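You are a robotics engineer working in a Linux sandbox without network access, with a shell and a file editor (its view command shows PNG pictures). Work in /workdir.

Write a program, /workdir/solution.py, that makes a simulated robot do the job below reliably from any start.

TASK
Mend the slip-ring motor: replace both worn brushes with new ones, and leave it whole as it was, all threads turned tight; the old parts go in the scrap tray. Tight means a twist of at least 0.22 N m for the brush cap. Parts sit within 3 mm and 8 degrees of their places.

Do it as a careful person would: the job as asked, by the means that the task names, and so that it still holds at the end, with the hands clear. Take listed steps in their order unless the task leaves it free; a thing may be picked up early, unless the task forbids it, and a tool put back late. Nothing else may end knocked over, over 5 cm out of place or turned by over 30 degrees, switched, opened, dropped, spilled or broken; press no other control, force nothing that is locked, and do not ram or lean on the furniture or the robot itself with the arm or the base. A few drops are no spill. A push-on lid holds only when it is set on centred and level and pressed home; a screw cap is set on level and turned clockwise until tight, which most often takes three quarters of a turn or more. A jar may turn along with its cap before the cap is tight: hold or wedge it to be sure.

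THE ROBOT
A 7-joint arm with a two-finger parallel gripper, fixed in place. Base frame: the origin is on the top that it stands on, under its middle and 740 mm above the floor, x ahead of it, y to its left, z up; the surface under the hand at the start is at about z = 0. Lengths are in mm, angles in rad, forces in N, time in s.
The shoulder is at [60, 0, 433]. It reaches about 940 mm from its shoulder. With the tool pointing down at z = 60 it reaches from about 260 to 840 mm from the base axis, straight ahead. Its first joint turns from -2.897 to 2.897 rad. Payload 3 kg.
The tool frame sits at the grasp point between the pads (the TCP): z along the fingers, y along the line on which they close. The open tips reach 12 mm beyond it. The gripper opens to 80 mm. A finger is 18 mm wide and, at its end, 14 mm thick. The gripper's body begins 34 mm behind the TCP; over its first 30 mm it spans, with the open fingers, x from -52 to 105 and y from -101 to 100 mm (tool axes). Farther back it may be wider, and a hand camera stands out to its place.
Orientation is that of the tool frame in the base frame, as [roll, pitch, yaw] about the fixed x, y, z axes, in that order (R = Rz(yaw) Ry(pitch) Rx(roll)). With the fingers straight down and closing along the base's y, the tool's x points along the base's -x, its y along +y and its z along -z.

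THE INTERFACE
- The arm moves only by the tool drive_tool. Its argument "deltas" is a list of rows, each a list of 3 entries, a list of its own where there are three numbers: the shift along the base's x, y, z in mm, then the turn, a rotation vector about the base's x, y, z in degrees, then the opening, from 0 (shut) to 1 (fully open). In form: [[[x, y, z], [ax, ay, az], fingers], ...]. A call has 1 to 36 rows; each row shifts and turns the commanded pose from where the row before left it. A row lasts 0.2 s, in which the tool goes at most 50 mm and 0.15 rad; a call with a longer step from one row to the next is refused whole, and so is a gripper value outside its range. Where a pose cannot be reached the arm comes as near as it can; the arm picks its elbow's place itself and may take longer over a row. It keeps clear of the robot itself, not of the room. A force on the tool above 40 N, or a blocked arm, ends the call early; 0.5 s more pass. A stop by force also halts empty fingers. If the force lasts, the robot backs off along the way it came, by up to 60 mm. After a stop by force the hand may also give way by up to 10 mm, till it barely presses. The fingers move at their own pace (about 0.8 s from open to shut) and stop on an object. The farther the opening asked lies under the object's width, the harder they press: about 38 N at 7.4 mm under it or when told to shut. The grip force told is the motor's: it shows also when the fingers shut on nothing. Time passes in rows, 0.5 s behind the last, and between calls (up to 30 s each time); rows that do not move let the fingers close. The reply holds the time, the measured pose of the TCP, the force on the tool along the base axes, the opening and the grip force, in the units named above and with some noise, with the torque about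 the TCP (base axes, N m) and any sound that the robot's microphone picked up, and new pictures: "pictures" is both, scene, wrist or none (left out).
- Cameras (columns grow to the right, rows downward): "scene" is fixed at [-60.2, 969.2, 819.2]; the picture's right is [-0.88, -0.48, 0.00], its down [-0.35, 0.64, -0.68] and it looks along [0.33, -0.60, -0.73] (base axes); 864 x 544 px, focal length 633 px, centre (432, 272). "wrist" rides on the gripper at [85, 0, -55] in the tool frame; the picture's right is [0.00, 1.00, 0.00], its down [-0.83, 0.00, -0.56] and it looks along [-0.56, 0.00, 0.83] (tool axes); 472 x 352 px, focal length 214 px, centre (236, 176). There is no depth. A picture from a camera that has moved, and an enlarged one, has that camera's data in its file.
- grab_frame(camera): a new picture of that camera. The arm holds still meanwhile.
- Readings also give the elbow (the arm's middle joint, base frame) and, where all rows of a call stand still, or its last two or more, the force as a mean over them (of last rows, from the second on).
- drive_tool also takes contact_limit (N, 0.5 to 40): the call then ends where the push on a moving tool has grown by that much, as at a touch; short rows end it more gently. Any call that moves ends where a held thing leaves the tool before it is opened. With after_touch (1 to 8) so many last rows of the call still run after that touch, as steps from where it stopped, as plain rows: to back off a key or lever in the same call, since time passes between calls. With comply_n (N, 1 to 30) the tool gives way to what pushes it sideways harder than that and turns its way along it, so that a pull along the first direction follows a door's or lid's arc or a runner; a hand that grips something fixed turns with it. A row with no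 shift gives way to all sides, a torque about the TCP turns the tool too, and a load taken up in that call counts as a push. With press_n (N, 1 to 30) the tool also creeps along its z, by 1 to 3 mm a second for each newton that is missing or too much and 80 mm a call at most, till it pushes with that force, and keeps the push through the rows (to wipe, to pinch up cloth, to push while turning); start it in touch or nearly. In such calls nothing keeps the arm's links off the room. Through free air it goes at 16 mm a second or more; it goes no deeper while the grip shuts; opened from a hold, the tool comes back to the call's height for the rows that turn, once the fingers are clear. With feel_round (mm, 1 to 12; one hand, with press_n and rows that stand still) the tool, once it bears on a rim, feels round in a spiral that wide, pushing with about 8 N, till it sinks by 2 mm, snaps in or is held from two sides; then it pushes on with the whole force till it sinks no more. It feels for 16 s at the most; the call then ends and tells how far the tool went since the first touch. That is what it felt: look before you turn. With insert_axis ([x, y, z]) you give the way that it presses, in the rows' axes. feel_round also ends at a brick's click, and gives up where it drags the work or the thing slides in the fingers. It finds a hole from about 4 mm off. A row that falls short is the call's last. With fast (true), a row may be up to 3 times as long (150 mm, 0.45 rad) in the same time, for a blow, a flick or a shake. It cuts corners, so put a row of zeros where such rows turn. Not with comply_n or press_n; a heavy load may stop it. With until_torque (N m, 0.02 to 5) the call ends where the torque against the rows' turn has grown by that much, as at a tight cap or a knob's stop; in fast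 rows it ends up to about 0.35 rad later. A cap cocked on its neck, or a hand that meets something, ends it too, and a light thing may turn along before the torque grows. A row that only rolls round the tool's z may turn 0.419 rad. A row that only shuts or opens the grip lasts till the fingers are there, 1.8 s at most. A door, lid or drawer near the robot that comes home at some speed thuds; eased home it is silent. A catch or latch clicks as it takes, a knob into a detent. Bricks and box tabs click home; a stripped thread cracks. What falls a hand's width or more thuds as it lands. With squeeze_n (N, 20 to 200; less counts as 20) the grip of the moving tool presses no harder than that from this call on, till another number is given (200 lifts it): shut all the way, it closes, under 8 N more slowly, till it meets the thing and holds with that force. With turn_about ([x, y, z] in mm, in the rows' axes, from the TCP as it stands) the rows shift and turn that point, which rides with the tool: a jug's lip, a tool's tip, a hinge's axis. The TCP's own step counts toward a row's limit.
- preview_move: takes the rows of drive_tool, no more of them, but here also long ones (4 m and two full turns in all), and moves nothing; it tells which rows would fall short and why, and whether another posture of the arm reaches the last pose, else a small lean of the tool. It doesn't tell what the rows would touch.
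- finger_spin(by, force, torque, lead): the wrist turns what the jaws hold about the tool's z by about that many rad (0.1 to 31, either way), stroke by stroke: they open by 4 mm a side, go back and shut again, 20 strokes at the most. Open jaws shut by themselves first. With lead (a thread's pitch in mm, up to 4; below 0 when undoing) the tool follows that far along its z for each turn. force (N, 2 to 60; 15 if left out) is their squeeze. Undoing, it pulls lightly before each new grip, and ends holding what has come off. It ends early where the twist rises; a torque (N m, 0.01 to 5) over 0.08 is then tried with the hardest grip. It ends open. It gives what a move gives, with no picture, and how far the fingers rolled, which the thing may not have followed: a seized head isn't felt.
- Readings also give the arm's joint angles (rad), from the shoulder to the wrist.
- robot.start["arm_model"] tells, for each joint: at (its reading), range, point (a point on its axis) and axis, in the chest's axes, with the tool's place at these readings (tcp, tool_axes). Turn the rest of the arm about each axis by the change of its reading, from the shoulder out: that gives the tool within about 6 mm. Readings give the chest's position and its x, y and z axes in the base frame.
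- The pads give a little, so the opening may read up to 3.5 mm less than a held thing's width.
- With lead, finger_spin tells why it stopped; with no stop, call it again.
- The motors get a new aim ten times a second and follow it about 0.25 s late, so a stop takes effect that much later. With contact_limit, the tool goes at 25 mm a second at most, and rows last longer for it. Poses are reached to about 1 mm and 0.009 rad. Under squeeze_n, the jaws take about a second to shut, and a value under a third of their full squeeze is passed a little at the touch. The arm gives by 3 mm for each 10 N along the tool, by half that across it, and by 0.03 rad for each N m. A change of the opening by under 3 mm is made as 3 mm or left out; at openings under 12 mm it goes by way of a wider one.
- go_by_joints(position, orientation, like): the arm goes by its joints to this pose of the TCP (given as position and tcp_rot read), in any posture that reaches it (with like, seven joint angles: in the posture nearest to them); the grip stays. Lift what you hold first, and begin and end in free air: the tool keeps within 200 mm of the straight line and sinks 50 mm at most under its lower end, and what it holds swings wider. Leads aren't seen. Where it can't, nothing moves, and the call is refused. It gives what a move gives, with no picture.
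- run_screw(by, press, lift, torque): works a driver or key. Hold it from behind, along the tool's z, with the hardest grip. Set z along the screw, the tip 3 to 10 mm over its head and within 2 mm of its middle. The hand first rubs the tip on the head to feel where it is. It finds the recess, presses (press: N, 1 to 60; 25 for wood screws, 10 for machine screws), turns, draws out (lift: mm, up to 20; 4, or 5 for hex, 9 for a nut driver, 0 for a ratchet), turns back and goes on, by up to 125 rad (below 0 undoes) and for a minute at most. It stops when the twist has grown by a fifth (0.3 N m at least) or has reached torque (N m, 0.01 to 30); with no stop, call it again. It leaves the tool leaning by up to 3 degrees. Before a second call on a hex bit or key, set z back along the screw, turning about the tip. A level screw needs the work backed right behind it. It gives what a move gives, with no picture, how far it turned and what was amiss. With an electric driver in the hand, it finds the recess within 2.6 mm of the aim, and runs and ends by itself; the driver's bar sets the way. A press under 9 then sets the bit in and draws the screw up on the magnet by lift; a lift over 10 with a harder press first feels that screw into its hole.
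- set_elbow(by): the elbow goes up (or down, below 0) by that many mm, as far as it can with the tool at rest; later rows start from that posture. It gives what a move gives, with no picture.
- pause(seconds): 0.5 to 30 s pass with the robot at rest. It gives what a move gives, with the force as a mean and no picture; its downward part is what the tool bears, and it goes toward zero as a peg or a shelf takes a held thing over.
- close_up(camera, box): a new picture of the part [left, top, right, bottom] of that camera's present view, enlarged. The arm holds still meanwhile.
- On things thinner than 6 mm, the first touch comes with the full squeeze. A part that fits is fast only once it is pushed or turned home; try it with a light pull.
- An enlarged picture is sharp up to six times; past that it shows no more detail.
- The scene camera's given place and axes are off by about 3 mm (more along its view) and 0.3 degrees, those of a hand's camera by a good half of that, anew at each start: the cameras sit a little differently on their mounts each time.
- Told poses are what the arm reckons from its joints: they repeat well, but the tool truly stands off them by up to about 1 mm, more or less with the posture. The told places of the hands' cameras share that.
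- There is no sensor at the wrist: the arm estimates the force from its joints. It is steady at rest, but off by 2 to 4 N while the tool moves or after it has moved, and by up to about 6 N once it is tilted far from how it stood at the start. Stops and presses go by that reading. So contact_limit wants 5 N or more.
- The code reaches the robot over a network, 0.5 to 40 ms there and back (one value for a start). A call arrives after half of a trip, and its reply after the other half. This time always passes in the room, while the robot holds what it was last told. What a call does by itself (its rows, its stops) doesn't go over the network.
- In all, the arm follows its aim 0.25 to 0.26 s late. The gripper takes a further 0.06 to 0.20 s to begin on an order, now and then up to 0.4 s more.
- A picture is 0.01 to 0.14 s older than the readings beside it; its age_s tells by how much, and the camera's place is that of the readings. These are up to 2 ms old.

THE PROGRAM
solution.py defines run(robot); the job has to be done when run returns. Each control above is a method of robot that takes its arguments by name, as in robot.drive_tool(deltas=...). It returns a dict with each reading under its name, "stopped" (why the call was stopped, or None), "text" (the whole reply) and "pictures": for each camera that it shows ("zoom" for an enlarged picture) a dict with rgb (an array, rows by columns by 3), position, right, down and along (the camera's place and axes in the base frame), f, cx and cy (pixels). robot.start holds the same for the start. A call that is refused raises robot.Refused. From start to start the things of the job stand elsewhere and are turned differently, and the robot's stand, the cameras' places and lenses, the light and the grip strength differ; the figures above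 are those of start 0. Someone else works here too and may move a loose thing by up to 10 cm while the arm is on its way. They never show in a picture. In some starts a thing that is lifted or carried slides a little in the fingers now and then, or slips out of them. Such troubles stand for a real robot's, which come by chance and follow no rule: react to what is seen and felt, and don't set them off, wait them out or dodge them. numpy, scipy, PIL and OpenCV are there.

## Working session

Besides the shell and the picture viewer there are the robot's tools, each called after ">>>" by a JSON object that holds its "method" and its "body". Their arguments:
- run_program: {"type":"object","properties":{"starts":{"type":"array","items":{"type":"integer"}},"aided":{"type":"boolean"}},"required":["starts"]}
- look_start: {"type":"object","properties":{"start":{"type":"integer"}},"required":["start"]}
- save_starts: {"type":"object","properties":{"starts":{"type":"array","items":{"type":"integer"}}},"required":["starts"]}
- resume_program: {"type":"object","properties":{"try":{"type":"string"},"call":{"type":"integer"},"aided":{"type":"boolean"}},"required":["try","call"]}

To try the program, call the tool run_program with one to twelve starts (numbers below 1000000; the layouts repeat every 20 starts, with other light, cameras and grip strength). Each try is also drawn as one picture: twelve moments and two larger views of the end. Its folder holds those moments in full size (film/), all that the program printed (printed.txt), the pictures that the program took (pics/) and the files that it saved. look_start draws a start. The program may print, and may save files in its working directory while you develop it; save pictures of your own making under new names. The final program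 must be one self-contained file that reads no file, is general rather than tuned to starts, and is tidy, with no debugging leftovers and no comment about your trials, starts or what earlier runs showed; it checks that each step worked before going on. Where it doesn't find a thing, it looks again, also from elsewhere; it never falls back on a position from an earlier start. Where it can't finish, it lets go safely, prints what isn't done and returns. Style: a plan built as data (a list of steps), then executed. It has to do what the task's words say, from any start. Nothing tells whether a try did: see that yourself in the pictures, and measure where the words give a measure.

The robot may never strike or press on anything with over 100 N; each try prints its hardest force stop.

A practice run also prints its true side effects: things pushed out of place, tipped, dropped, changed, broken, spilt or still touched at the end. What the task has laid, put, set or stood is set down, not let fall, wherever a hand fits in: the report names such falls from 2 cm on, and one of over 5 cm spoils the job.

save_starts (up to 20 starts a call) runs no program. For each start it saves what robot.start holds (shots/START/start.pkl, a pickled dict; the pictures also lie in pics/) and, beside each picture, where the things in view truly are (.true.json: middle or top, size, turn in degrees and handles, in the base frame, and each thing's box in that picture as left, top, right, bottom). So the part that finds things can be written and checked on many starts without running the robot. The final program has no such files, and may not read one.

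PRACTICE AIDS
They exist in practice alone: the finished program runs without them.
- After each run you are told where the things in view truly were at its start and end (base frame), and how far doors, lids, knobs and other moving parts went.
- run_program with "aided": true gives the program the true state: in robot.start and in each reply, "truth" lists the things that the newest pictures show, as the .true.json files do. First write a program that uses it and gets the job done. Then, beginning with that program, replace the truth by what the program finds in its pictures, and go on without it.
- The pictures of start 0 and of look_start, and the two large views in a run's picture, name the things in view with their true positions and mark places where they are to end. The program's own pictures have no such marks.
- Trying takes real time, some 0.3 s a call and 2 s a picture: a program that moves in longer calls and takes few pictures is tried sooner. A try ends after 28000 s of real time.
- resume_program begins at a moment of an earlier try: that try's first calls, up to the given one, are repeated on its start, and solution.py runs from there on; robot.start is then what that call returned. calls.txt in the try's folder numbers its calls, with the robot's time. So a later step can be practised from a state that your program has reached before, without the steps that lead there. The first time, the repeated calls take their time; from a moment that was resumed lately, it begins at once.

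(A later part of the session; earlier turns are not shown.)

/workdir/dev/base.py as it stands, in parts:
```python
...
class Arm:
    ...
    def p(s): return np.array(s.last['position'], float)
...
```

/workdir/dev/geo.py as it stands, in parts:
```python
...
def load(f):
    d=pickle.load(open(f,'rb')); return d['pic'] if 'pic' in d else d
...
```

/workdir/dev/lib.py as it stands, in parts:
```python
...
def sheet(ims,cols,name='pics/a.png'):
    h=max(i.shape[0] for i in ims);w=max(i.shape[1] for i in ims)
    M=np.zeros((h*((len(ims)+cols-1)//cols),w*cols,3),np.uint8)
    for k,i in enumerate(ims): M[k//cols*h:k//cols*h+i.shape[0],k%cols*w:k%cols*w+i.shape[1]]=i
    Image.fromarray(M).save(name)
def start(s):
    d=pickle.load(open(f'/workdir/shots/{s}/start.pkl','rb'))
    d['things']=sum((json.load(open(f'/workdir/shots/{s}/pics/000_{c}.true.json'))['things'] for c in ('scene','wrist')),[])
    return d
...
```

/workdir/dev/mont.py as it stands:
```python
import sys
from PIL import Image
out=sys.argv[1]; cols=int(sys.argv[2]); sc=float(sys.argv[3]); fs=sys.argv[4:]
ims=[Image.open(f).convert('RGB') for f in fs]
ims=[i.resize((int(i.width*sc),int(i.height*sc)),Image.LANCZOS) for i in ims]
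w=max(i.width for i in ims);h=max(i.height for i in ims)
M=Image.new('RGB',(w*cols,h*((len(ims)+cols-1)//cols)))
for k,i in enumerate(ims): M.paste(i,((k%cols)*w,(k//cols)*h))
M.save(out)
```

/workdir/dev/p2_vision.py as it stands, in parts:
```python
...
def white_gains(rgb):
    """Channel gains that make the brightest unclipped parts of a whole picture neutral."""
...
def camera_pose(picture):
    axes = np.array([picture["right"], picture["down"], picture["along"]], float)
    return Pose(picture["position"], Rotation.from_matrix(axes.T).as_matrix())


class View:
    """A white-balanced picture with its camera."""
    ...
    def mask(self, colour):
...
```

View /workdir/start0/pics/000_scene.png

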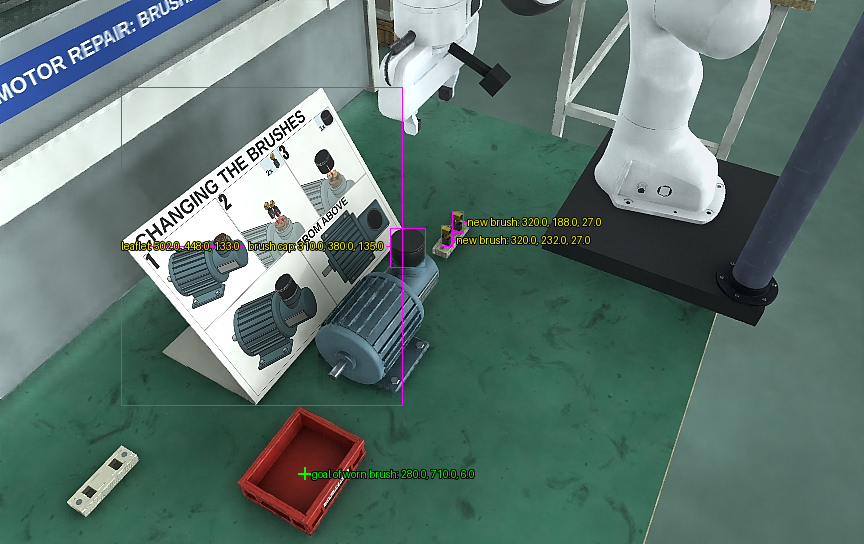

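```bash
cd /workdir; cat shots/0/pics/000_scene.true.json; echo; cat shots/0/pics/000_wrist.true.json; echo; python3 -c "
import pickle
d=pickle.load(open('shots/0/start.pkl','rb'))
print({k:(v if k!='pictures' else list(v)) for k,v in d.items()})
print({k:v for k,v in d['pictures']['wrist'].items() if k!='rgb'})
"; ls runs/007_start0 runs/009_start0; cat runs/007_start0/printed.txt | cut -c1-250 | head -80
```

```text
{"time_s": 0.0, "things": [{"name": "new brush", "centre": [320.0, 232.0, 27.0], "size": [10.0, 16.0, 46.0], "yaw": -90.0, "tilt": 0, "foot_top_z": [4.0, 50.0], "box": [441, 225, 452, 246]}, {"name": "new brush", "centre": [320.0, 188.0, 27.0], "size": [10.0, 16.0, 46.0], "yaw": -90.0, "tilt": 0, "foot_top_z": [4.0, 50.0], "box": [452, 211, 463, 232]}, {"name": "brush cap", "centre": [310.0, 380.0, 135.0], "size": [54.0, 54.0, 33.0], "yaw": -90.0, "tilt": 0, "foot_top_z": [119.0, 152.0], "box": [390, 228, 425, 267]}, {"name": "scrap tray", "top": [280.0, 710.0, 6.0], "size": [108.0, 88.0], "yaw": -90.0}, {"name": "leaflet", "centre": [502.0, 448.0, 133.0], "size": [420.0, 193.0, 265.0], "yaw": -91.0, "tilt": 0, "foot_top_z": [0.0, 265.0], "box": [121, 87, 402, 405]}]}
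{"time_s": 0.0, "things": [{"name": "new brush", "centre": [320.0, 232.0, 27.0], "size": [10.0, 16.0, 46.0], "yaw": -90.0, "tilt": 0, "foot_top_z": [4.0, 50.0], "box": [183, 91, 194, 107]}, {"name": "new brush", "centre": [320.0, 188.0, 27.0], "size": [10.0, 16.0, 46.0], "yaw": -90.0, "tilt": 0, "foot_top_z": [4.0, 50.0], "box": [154, 91, 169, 107]}, {"name": "brush cap", "centre": [310.0, 380.0, 135.0], "size": [54.0, 54.0, 33.0], "yaw": -90.0, "tilt": 0, "foot_top_z": [119.0, 152.0], "box": [270, 87, 319, 138]}, {"name": "scrap tray", "top": [280.0, 710.0, 6.0], "size": [108.0, 88.0], "yaw": -90.0}, {"name": "leaflet", "centre": [502.0, 448.0, 133.0], "size": [420.0, 193.0, 265.0], "yaw": -91.0, "tilt": 0, "foot_top_z": [0.0, 265.0], "box": [182, 139, 472, 323]}]}
{'stopped': None, 'text': 'clock: 0.0\nposition: [309.8, 307.8, 341.9]\ntcp_rot: [3.142, 0.0, -3.142]\ncontact_force: [0.1, 0.1, -0.1]\nmoment: [-0.01, 0.01, 0.0]\nfinger_gap: 80.1\ngrip_force: 0.1\njoint angles: [0.846, -0.328, 0.042, 2.674, 0.019, 0.796, 0.874]\nelbow: [41.9, -15.0, 758.9]\nchest position: [0.1, -0.2, 433.1]\nchest axes: [[1.0, 0.0, 0.0], [0.0, 1.0, 0.0], [0.0, 0.0, 1.0]]', 'clock': 0.0, 'position': [309.8, 307.8, 341.9], 'tcp_rot': [3.142, 0.0, -3.142], 'contact_force': [0.1, 0.1, -0.1], 'moment': [-0.01, 0.01, 0.0], 'finger_gap': 80.1, 'grip_force': 0.1, 'joint angles': [0.846, -0.328, 0.042, 2.674, 0.019, 0.796, 0.874], 'elbow': [41.9, -15.0, 758.9], 'chest position': [0.1, -0.2, 433.1], 'chest axes': [[1.0, 0.0, 0.0], [0.0, 1.0, 0.0], [0.0, 0.0, 1.0]], 'pictures': ['scene', 'wrist'], 'arm_model': {'at': [0.84736, -0.32812, 0.04276, 2.6735, 0.01972, 0.79639, 0.87371], 'range': [[-2.86234, 2.86234], [-1.72788, 1.72788], [-2.86234, 2.86234], [0.10472, 3.03687], [-2.86234, 2.86234], [-0.57596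, 3.12414], [-3.64774, 2.07694]], 'point': [[60.0, 0.0, 0.0], [60.0, 0.0, 0.0], [-7.4, -76.3, 299.2], [41.6, -15.5, 325.7], [253.4, 240.2, 116.0], [253.4, 240.2, 116.0], [309.9, 307.7, 9.0]], 'axis': [[0.0, 0.0, 1.0], [-0.7495, 0.662, 0.0], [-0.2133, -0.2415, 0.9467], [-0.7756, 0.6311, -0.0138], [0.4584, 0.5481, -0.6996], [-0.7668, 0.6419, 0.0004], [-0.0007, -0.0002, -1.0]], 'slides': [False, False, False, False, False, False, False], 'tcp': [309.8, 307.7, -91.0], 'tool_axes': [[-1.0, -0.0002, 0.0007], [-0.0002, 1.0, -0.0002], [-0.0007, -0.0002, -1.0]]}}
{'position': array([223.6, 306.6, 398. ]), 'right': array([-3.0e-04,  1.0e+00, -1.3e-03]), 'down': array([0.8276, 0.001 , 0.5614]), 'along': array([ 0.5614, -0.0009, -0.8276]), 'f': 213.9, 'cx': 236.0, 'cy': 176.0, 'age_s': 0.015}
runs/007_start0:
calls.txt
e0.pkl
e0.png
e1.pkl
e1.png
e2.pkl
e2.png
film
film.png
g0.pkl
g0.png
g1.pkl
g1.png
gn.pkl
gn.png
hov.pkl
hov.png
hovs.pkl
hovs.png
l0.pkl
l0.png
l1.pkl
l1.png
ln.pkl
ln.png
pics
printed.txt
solution.py
tray.pkl
tray.png

runs/009_start0:
calls.txt
caph.pkl
caph.png
fc.pkl
fc.png
film
film.png
fl.pkl
fl.png
fr.pkl
fr.png
pics
printed.txt
solution.py
move t 90.8 p [310.0, 370.3, 189.9] e [0.0, 0.3, -0.1] [0.007, -0.004, -0.001] F [-0.2, -0.2, 0.1] M [0.02, -0.08, -0.06] gap 30.3 0.1 q [0.81, 0.2, 0.15, 2.58, -0.09, 0.36, -0.53]  
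move t 92.3 p [310.2, 370.0, 147.4] e [0.2, 0.0, 0.4] [0.005, -0.002, -0.002] F [0.45, 0.89, 0.72] M [-0.11, -0.01, -0.08] gap 30.3 0.2 q [0.83, 0.34, 0.11, 2.55, -0.14, 0.25, -0.49]  
grip t 94.2 p [310.3, 370.0, 147.5] e [0.3, 0.0, 0.5] [0.005, -0.002, -0.002] F [0.37, 0.67, 0.73] M [-0.12, -0.01, -0.08] gap 15.5 24.4 q [0.83, 0.34, 0.11, 2.55, -0.14, 0.25, -0.49]  
move t 96.9 p [309.6, 369.6, 200.0] e [-0.4, -0.4, 0.0] [0.005, -0.002, -0.002] F [-0.2, 0.3, -0.2] M [0.13, -0.08, -0.02] gap 15.5 23.7 q [0.79, 0.17, 0.17, 2.58, -0.08, 0.39, -0.54]  
move t 97.7 p [310.0, 369.9, 229.7] e [0.0, -0.1, -0.3] [0.004, -0.002, -0.002] F [0.7, -0.1, 0.1] M [-0.06, -0.05, -0.05] gap 15.5 23.6 q [0.78, 0.09, 0.19, 2.58, -0.04, 0.47, -0.57]  
move t 100.1 p [259.8, 710.4, 230.4] e [-0.2, 0.4, 0.4] [0.005, -0.002, -0.002] F [0.1, -1.0, 0.8] M [0.19, -0.2, -0.02] gap 15.5 24.1 q [1.15, 0.83, 0.2, 1.36, -0.18, 0.96, -0.18]  
move t 101.6 p [259.7, 710.8, 66.0] e [-0.3, 0.8, 1.0] [0.007, -0.004, -0.002] F [0.1, -0.3, 0.1] M [0.01, -0.12, 0.11] gap 15.5 24.1 q [1.18, 1.15, 0.17, 1.22, -0.22, 0.78, -0.17]  
move t 103.4 p [259.9, 711.0, 51.5] e [-0.1, 1.0, 11.5] [0.005, -0.002, -0.002] F [0.2, 0.7, 0.0] M [-0.13, 0.03, -0.11] gap 15.5 23.8 q [1.18, 1.19, 0.17, 1.19, -0.22, 0.77, -0.17] stopped in row 6: the force on the tool changed by as much as was as
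grip t 104.7 p [259.2, 710.4, 51.2] e [-0.7, -0.6, -0.3] [0.0, 0.0, 0.0] F [0.6, 0.87, -0.66] M [-0.12, -0.02, -0.02] gap 30.4 0.0 q [1.18, 1.19, 0.17, 1.2, -0.22, 0.77, -0.17]  
move t 106.2 p [259.0, 708.9, 229.3] e [-1.0, -1.1, -0.7] [0.0, 0.0, 0.0] F [0.7, 0.5, -0.3] M [-0.15, 0.07, -0.07] gap 30.4 0.1 q [1.13, 0.83, 0.22, 1.37, -0.2, 0.96, -0.17]  
move t 108.6 p [310.3, 389.0, 190.1] e [0.3, -1.0, 0.1] [0.001, 0.0, -0.0] F [0.1, -0.1, 0.9] M [0.02, -0.08, -0.01] gap 30.4 0.1 q [0.74, 0.24, 0.23, 2.52, -0.14, 0.39, -0.47]  
move t 110.1 p [310.0, 388.7, 147.3] e [0.0, -1.3, 0.3] [-0.001, 0.0, -0.0] F [-0.25, -0.21, -0.1] M [0.01, -0.1, -0.07] gap 30.4 0.1 q [0.82, 0.36, 0.15, 2.5, -0.19, 0.29, -0.43]  
grip t 111.9 p [310.1, 388.7, 147.4] e [0.1, -1.3, 0.4] [-0.001, -0.002, -0.0] F [-0.27, -0.24, 0.13] M [-0.02, -0.09, -0.07] gap 15.5 23.9 q [0.82, 0.36, 0.15, 2.5, -0.19, 0.29, -0.43]  
move t 114.7 p [310.1, 388.6, 200.1] e [0.1, -1.4, 0.1] [-0.001, 0.0, -0.0] F [-0.8, 0.7, -0.1] M [-0.07, -0.15, -0.16] gap 15.5 24.3 q [0.77, 0.21, 0.21, 2.52, -0.11, 0.42, -0.49]  
move t 115.5 p [309.9, 388.4, 230.0] e [-0.1, -1.6, 0.0] [-0.001, 0.0, -0.0] F [-1.0, 0.1, 0.5] M [-0.02, -0.24, -0.02] gap 15.5 23.4 q [0.76, 0.12, 0.24, 2.53, -0.06, 0.49, -0.52]  
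move t 117.8 p [300.0, 709.5, 229.4] e [0.0, -0.5, -0.6] [-0.003, -0.002, -0.0] F [-0.3, 0.5, -0.7] M [-0.04, 0.05, 0.05] gap 15.3 23.4 q [1.08, 0.88, 0.24, 1.27, -0.22, 1.02, -0.22]  
move t 119.4 p [300.3, 709.4, 65.1] e [0.3, -0.6, 0.1] [-0.0, -0.002, -0.0] F [-0.1, -0.6, 0.0] M [0.09, -0.09, -0.11] gap 15.3 23.7 q [1.11, 1.2, 0.2, 1.13, -0.26, 0.84, -0.21]  
move t 121.1 p [300.7, 709.7, 52.8] e [0.7, -0.3, 12.8] [-0.001, 0.0, -0.0] F [-0.5, -0.6, 0.7] M [0.05, -0.23, 0.05] gap 15.3 23.5 q [1.11, 1.24, 0.2, 1.09, -0.26, 0.83, -0.21] stopped in row 6: the force on the tool changed by as much as was asked;
grip t 122.4 p [299.7, 709.2, 52.9] e [-1.0, -0.5, 0.1] [0.0, 0.0, 0.0] F [-0.37, -0.54, 0.67] M [0.13, -0.18, 0.04] gap 30.3 0.0 q [1.11, 1.24, 0.2, 1.1, -0.26, 0.83, -0.21]  
move t 124.7 p [300.5, 710.2, 229.5] e [0.5, 0.2, -0.5] [0.0, 0.0, 0.0] F [0.2, 0.0, -0.6] M [-0.02, -0.13, -0.04] gap 30.3 0.0 q [1.07, 0.88, 0.25, 1.27, -0.23, 1.02, -0.22]  
move t 127.9 p [309.6, 379.3, 230.0] e [-0.4, -0.7, 0.0] [-0.0, -0.002, 0.0] F [-1.0, 0.3, 0.4] M [-0.05, -0.17, -0.06] gap 30.3 0.1 q [0.67, 0.11, 0.31, 2.56, -0.08, 0.48, -0.52]  
move t 129.2 p [309.4, 379.4, 179.4] e [-0.6, -0.6, -0.6] [0.0, 0.0, 0.0] F [-0.76, 0.92, -0.47] M [-0.18, -0.21, 0.01] gap 30.3 0.0 q [0.7, 0.26, 0.26, 2.54, -0.2, 0.36, -0.44]  
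move t 130.7 p [309.2, 449.0, 179.4] e [-0.8, -1.0, -0.6] [0.0, 0.0, 0.0] F [0.21, 0.01, 0.51] M [0.05, -0.1, 0.0] gap 30.3 0.0 q [0.81, 0.37, 0.23, 2.34, -0.2, 0.45, -0.37]  
move t 132.2 p [309.7, 379.7, 229.7] e [-0.3, -0.3, -0.3] [0.001, -0.002, 0.0] F [0.7, -0.9, -0.5] M [0.2, -0.01, -0.13] gap 30.3 0.1 q [0.7, 0.11, 0.28, 2.56, -0.07, 0.48, -0.53]  
move t 133.5 p [319.8, 231.3, 229.8] e [-0.2, -0.7, -0.2] [0.003, -0.002, -0.0] F [0.0, 0.7, -0.2] M [-0.11, -0.05, -0.13] gap 30.3 0.1 q [0.58, -0.16, 0.17, 2.89, 0.07, 0.4, -0.89]  
move t 136.0 p [319.0, 231.4, 48.9] e [-1.0, -0.6, -0.1] [-0.001, -0.001, 0.0] F [1.0, 0.35, 0.04] M [-0.11, -0.05, -0.11] gap 30.3 0.2 q [0.76, 0.6, -0.08, 2.72, -0.25, -0.18, -0.64]  
grip t 137.9 p [319.1, 231.5, 49.0] e [-0.9, -0.5, 0.0] [-0.001, -0.002, 0.0] F [0.73, 0.2, 0.16] M [0.05, 0.0, -0.1] gap 15.5 23.7 q [0.76, 0.6, -0.08, 2.72, -0.25, -0.18, -0.64]  
move t 139.8 p [319.5, 231.4, 79.5] e [-0.5, -0.6, -0.5] [-0.001, -0.002, 0.0] F [0.4, 0.2, -1.1] M [0.09, -0.02, 0.04] gap 15.5 23.7 q [0.73, 0.48, -0.06, 2.76, -0.26, -0.1, -0.64]  
move t 141.1 p [319.2, 231.2, 229.5] e [-0.8, -0.8, -0.5] [-0.002, -0.001, 0.0] F [-0.4, 0.6, -0.6] M [-0.14, -0.07, -0.02] gap 15.5 23.7 q [0.47, -0.16, 0.29, 2.89, 0.11, 0.4, -0.92]  
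move t 142.6 p [309.3, 389.9, 230.0] e [-0.7, -0.1, 0.0] [-0.001, -0.002, 0.0] F [-0.2, 0.2, -0.5] M [-0.01, -0.21, 0.05] gap 15.5 23.8 q [0.56, 0.14, 0.42, 2.52, -0.12, 0.5, -0.48]  
move t 143.9 p [308.9, 389.4, 181.5] e [-1.1, -0.6, -0.5] [-0.001, -0.002, 0.0] F [-0.34, 0.65, -0.36] M [-0.04, -0.2, -0.05] gap 15.5 23.6 q [0.66, 0.27, 0.3, 2.52, -0.23, 0.38, -0.4]  
```

```bash
cd /workdir; python3 dev/mont.py pics/a.png 4 0.5 $(for i in 0 1 2 3 4 5 6 7 8 9 10 11 12 13 14 15 16 17 18 19; do echo shots/$i/pics/000_scene.png; done); python3 dev/mont.py pics/b.png 5 0.7 $(for i in 0 1 2 3 4 5 6 7 8 9 10 11 12 13 14 15 16 17 18 19; do echo shots/$i/pics/000_wrist.png; done)
```

```text
(no output)
```

View /workdir/pics/a.png

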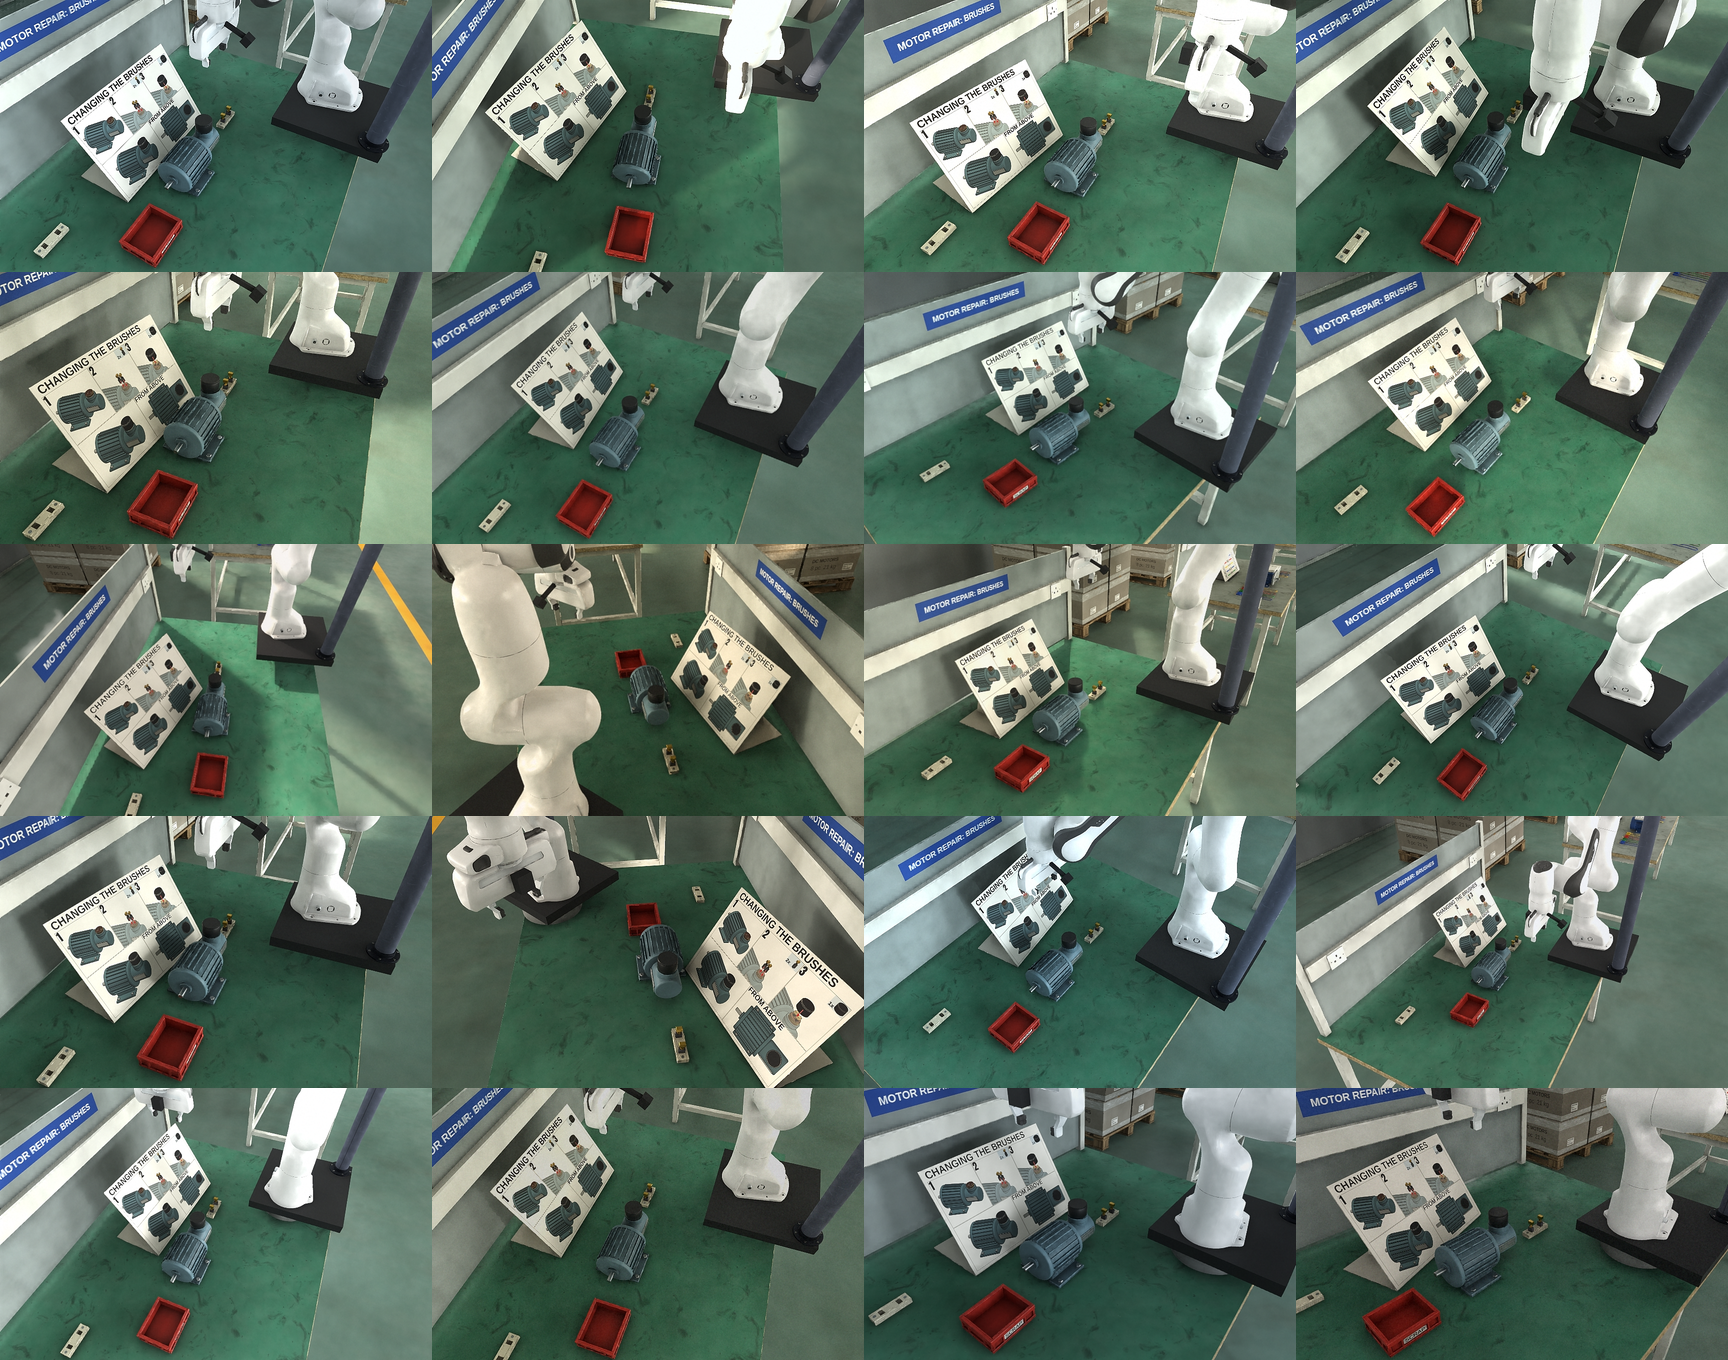

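View /workdir/pics/b.png

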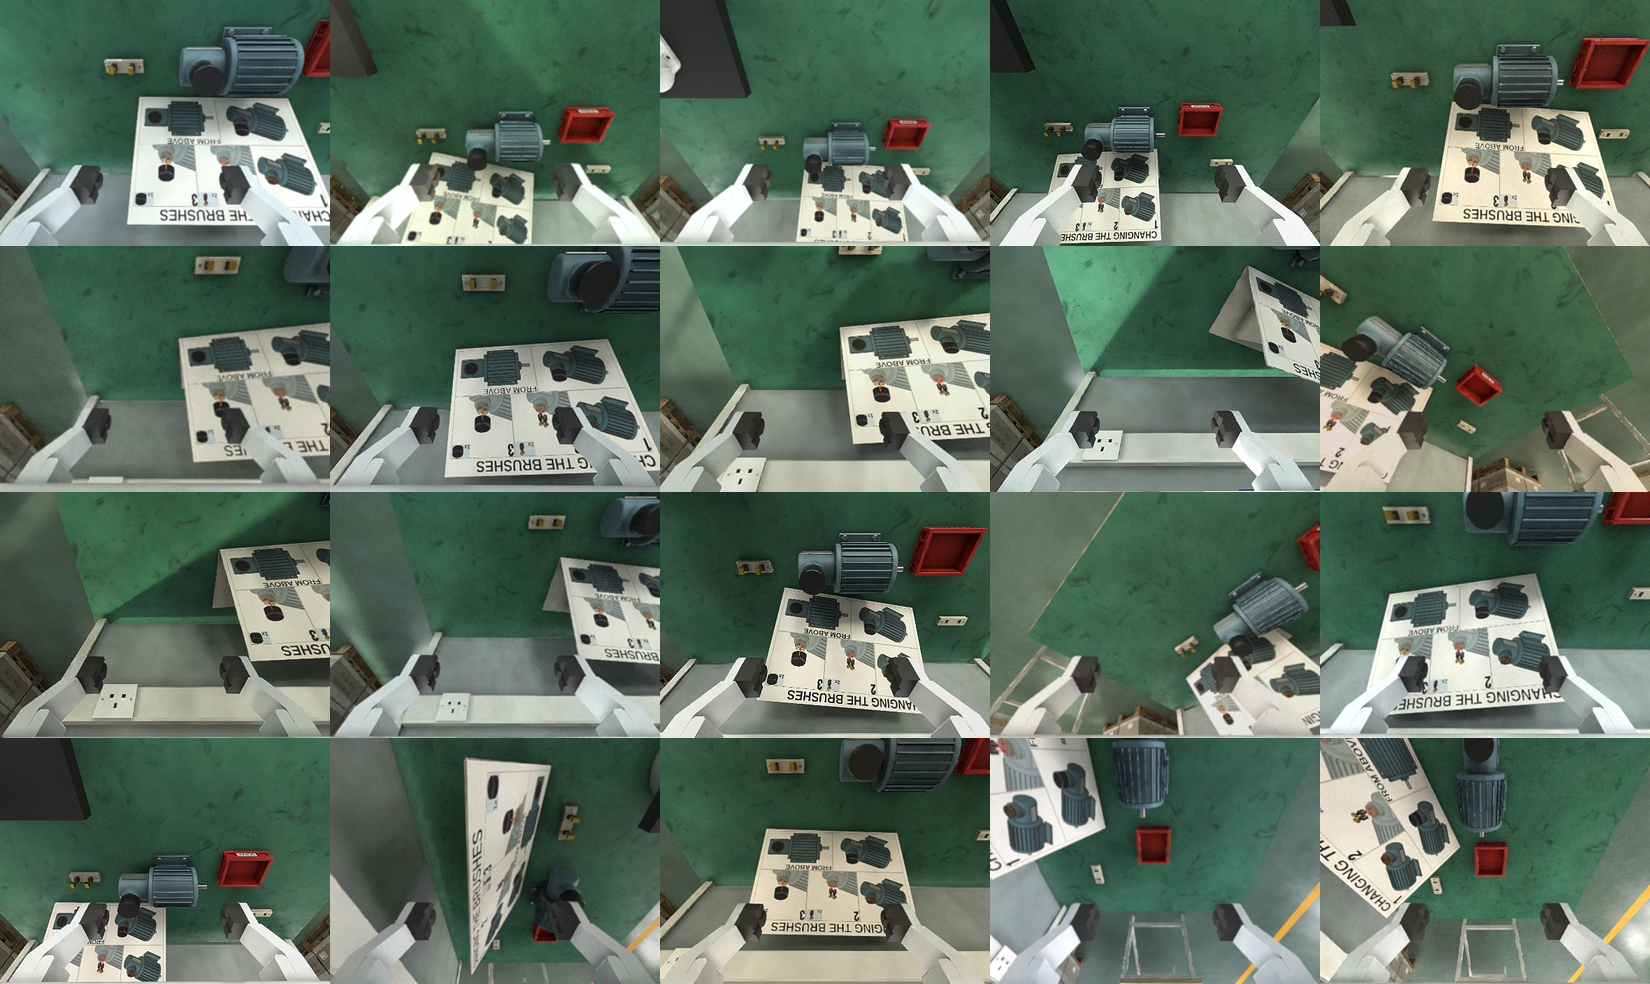

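```bash
cd /workdir; python3 dev/mont.py pics/a.png 4 0.55 runs/007_start0/{g0,g1,l0,l1,e0,e1,e2,gn,ln,hov,tray}.png runs/008_start0/in.png runs/009_start0/caph.png runs/005_start0/{h0,c0,w1z}.png; python3 -c "
from PIL import Image
print(Image.open('/workdir/runs/007_start0/g0.png').size,Image.open('/workdir/runs/007_start0/e1.png').size)"
```

```text
(472, 352) (472, 352)
```

View /workdir/pics/a.png

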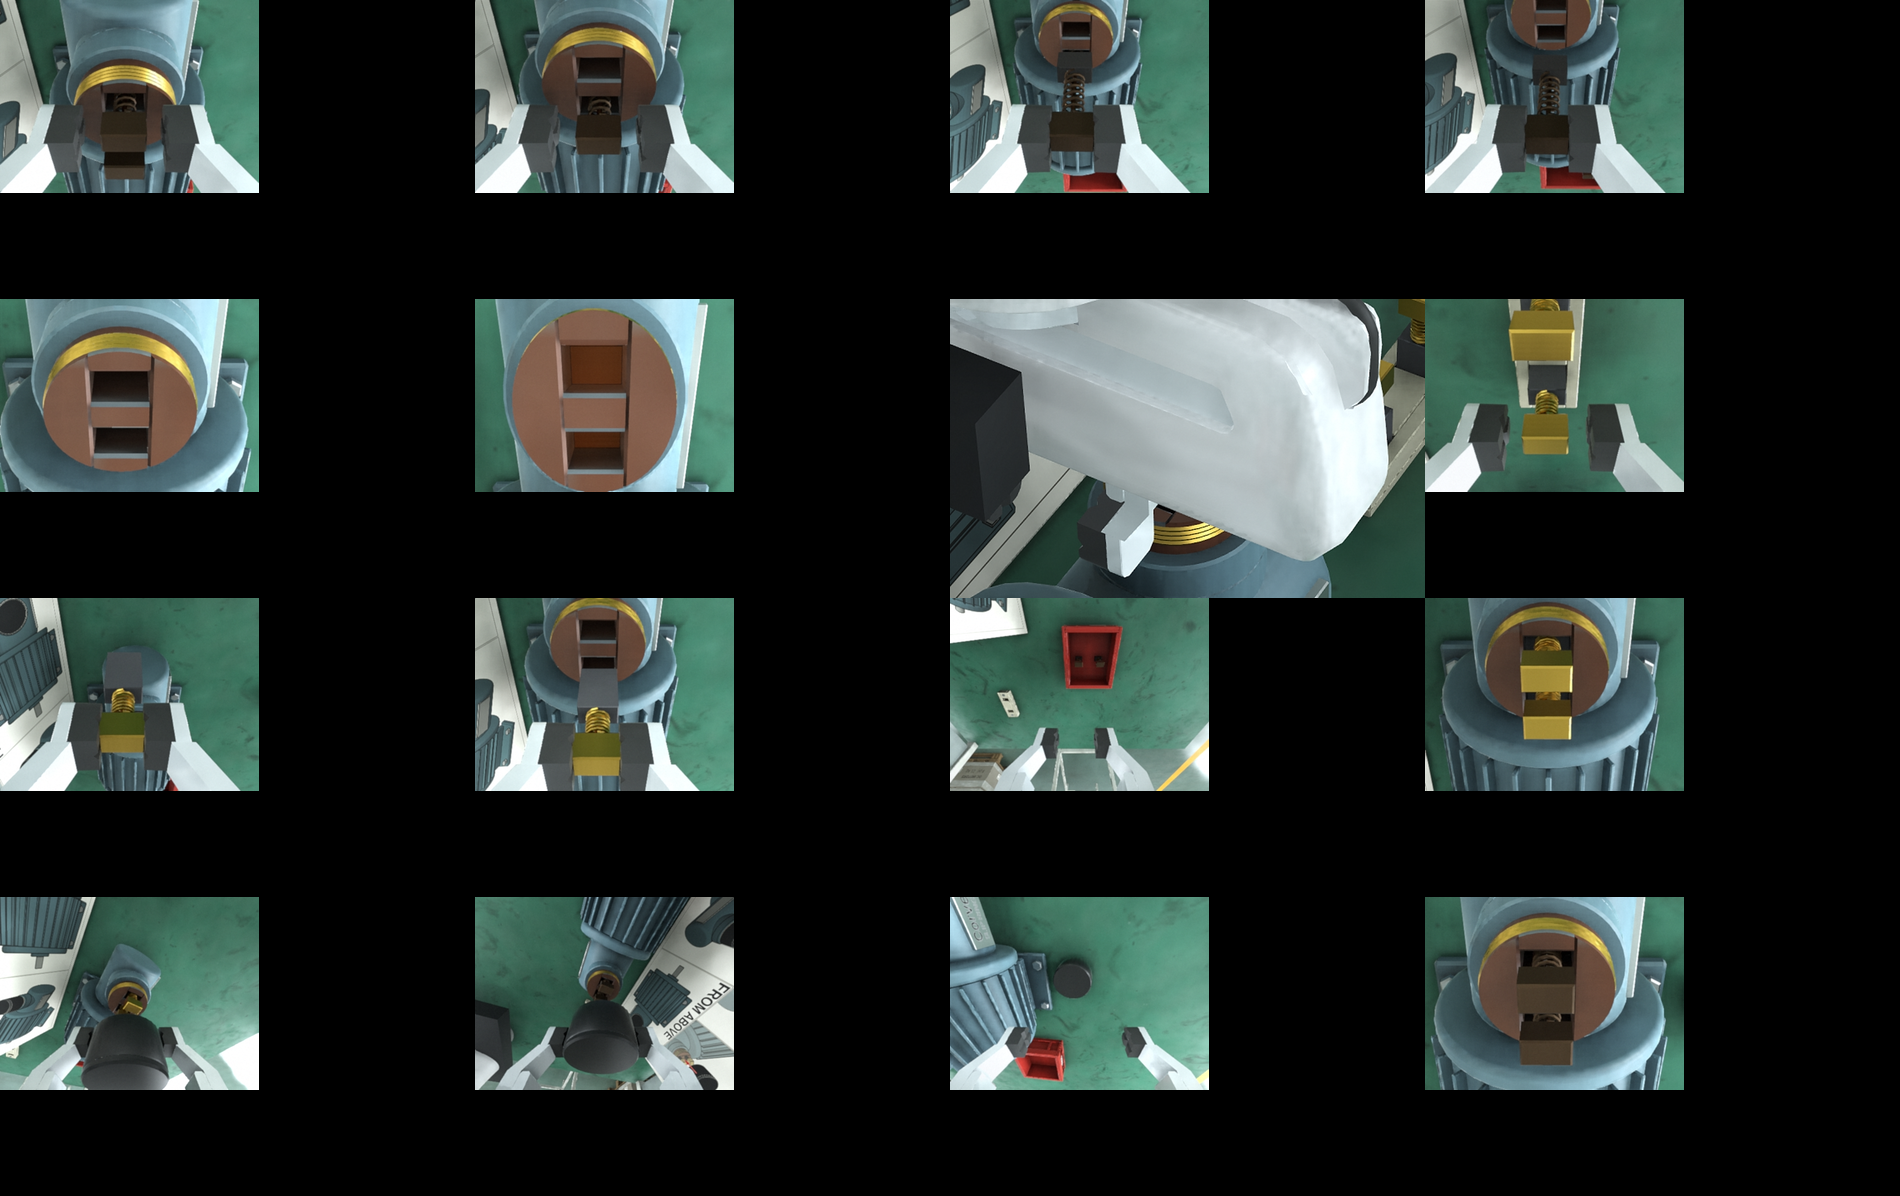

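```bash
cd /workdir; cat > dev/t6.py <<'EOF'
exec(open('/workdir/dev/lib.py').read())
import sys
cols=dict(bench=(0,110,0),motor=(60,120,255),tray=(255,0,0),white=(255,255,255),black=(255,0,255),brass=(255,255,0))
ims=[]
for s in map(int,sys.argv[2:]):
    d=start(s); p=d['pictures'][sys.argv[1]] if isinstance(d['pictures'],dict) else None
    v=View(p,white_gains(p['rgb']),camera_pose(p))
    im=np.zeros(v.rgb.shape,np.uint8)+60
    for c,k in cols.items(): im[v.mask(c)]=k
    ims.append(cv2.resize(im,None,fx=.55,fy=.55,interpolation=cv2.INTER_AREA))
sheet(ims,4)
EOF
python3 dev/t6.py scene 0 1 4 6 8 9 10 13 14 15 19 27 33 48 55 76; cat runs/009_start0/printed.txt | cut -c1-600 | tail -30; cat runs/009_start0/calls.txt | tail -20 | cut -c1-200
```

```text
move t 189.3 p [309.0, 380.8, 240.5] e [-0.5, 0.1, 0.0] [0.0, 0.0, 0.0] F [-0.3, -0.8, -0.9] M [0.16, -0.12, -0.08] gap 53.7 30.3 q [0.85, 0.08, 0.13, 2.55, -0.01, 0.51, -1.09]  
grip t 190.7 p [309.0, 380.9, 240.6] e [-0.5, 0.2, 0.1] [0.001, -0.002, -0.0] F [-0.49, -0.83, -0.08] M [0.14, 0.02, -0.06] gap 79.7 0.0 q [0.85, 0.08, 0.13, 2.55, -0.01, 0.51, -1.09]  
move t 194.9 p [309.4, 380.9, 225.2] e [-0.6, 0.9, 0.2] [-0.004, 0.001, -0.002] F [1.0, -0.2, 0.4] M [0.07, -0.06, -0.11] gap 79.7 0.1 q [0.97, 0.12, 0.02, 2.55, -0.01, 0.48, 1.0]  
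move t 196.6 p [309.5, 381.2, 130.3] e [-0.5, 1.2, 108.3] [0.0, 0.002, 0.001] F [0.4, -0.8, 1.8] M [0.09, -0.07, -0.05] gap 79.6 0.1 q [1.03, 0.4, -0.03, 2.51, 0.05, 0.23, 0.96] stopped in row 6: the force on the tool passed its limit at 62 N (the readings are from after the stop); the commanded pose is now the measured one 
grip t 198.7 p [309.7, 379.9, 129.8] e [0.2, -1.3, -0.5] [-0.004, 0.0, -0.002] F [0.86, -1.6, 0.74] M [0.08, -0.02, -0.1] gap 53.6 30.5 q [1.03, 0.4, -0.03, 2.51, 0.05, 0.24, 0.96]  
move t 199.6 p [309.1, 380.0, 131.0] e [-0.9, 0.0, -94.0] [-0.004, 0.002, -0.002] F [1.2, 0.3, -0.5] M [-0.02, 0.03, -0.08] gap 53.6 30.7 q [1.03, 0.4, -0.03, 2.51, 0.05, 0.24, 0.96] stopped in row 2: the force on the tool passed its limit at 49 N (the readings are from after the stop); the commanded pose is now the measured one 
move t 203.5 p [310.9, 379.8, 224.9] e [0.4, -0.7, -0.1] [0.005, -0.001, -0.007] F [0.6, 0.4, -0.5] M [-0.03, -0.05, -0.13] gap 53.7 31.3 q [0.56, 0.13, 0.41, 2.55, -0.11, 0.47, -1.02]  
move t 204.8 p [310.2, 379.9, 179.6] e [-0.3, -0.6, -0.4] [0.004, -0.002, -0.006] F [0.37, 0.13, -0.22] M [0.05, -0.19, -0.06] gap 53.7 31.3 q [0.6, 0.27, 0.35, 2.54, -0.26, 0.36, -0.92]  
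move t 210.5 p [310.7, 379.6, 134.0] e [0.2, -0.9, -1.0] [0.004, -0.002, -0.006] F [-0.31, -0.88, 0.35] M [0.04, -0.14, 0.01] gap 53.7 31.4 q [0.68, 0.4, 0.24, 2.5, -0.38, 0.26, -0.83]  
[{'name': 'brush cap', 'centre': [311.0, 381.0, 143.0], 'size': [54.0, 54.0, 33.0], 'yaw': -92.0, 'tilt': 0, 'foot_top_z': [126.0, 159.0]}]
clock: 280.6
position: [310.6, 379.6, 128.5]
tcp_rot: [-3.14, 0.011, 3.14]
contact_force: [1.2, -3.1, 0.7]
mean force: [1.04, -2.27, 0.73]
moment: [0.05, 0.06, 0.04]
finger_gap: 68.2
grip_force: 0.1
joint angles: [1.147, 0.408, -0.122, 2.51, 0.176, 0.223, 0.864]
elbow: [151.9, 179.0, 690.2]
chest position: [0.1, -0.2, 433.1]
chest axes: [[1.0, 0.0, 0.0], [0.0, 1.0, 0.0], [0.0, 0.0, 1.0]]
stops so far: 2, the hardest at 62 N
fingers rolled: 18.535
strokes: 8
stopped: the twist at the wrist rose to the torque asked for
[{'name': 'brush cap', 'centre': [310.0, 380.0, 135.0], 'size': [54.0, 54.0, 33.0], 'yaw': -85.0, 'tilt': 0, 'foot_top_z': [119.0, 152.0]}]
128 182.7 s grab_frame
129 188.3 s drive_tool
130 188.3 s close_up
131 189.3 s drive_tool
132 189.3 s close_up
133 190.7 s drive_tool
134 190.8 s close_up
135 190.9 s close_up
136 191.0 s grab_frame
137 194.9 s drive_tool
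138 196.6 s drive_tool
139 198.7 s drive_tool
140 199.6 s drive_tool
141 203.5 s drive_tool
142 204.8 s drive_tool
143 204.9 s grab_frame
144 210.5 s drive_tool
145 210.5 s grab_frame
146 280.6 s finger_spin
147 280.6 s grab_frame
```

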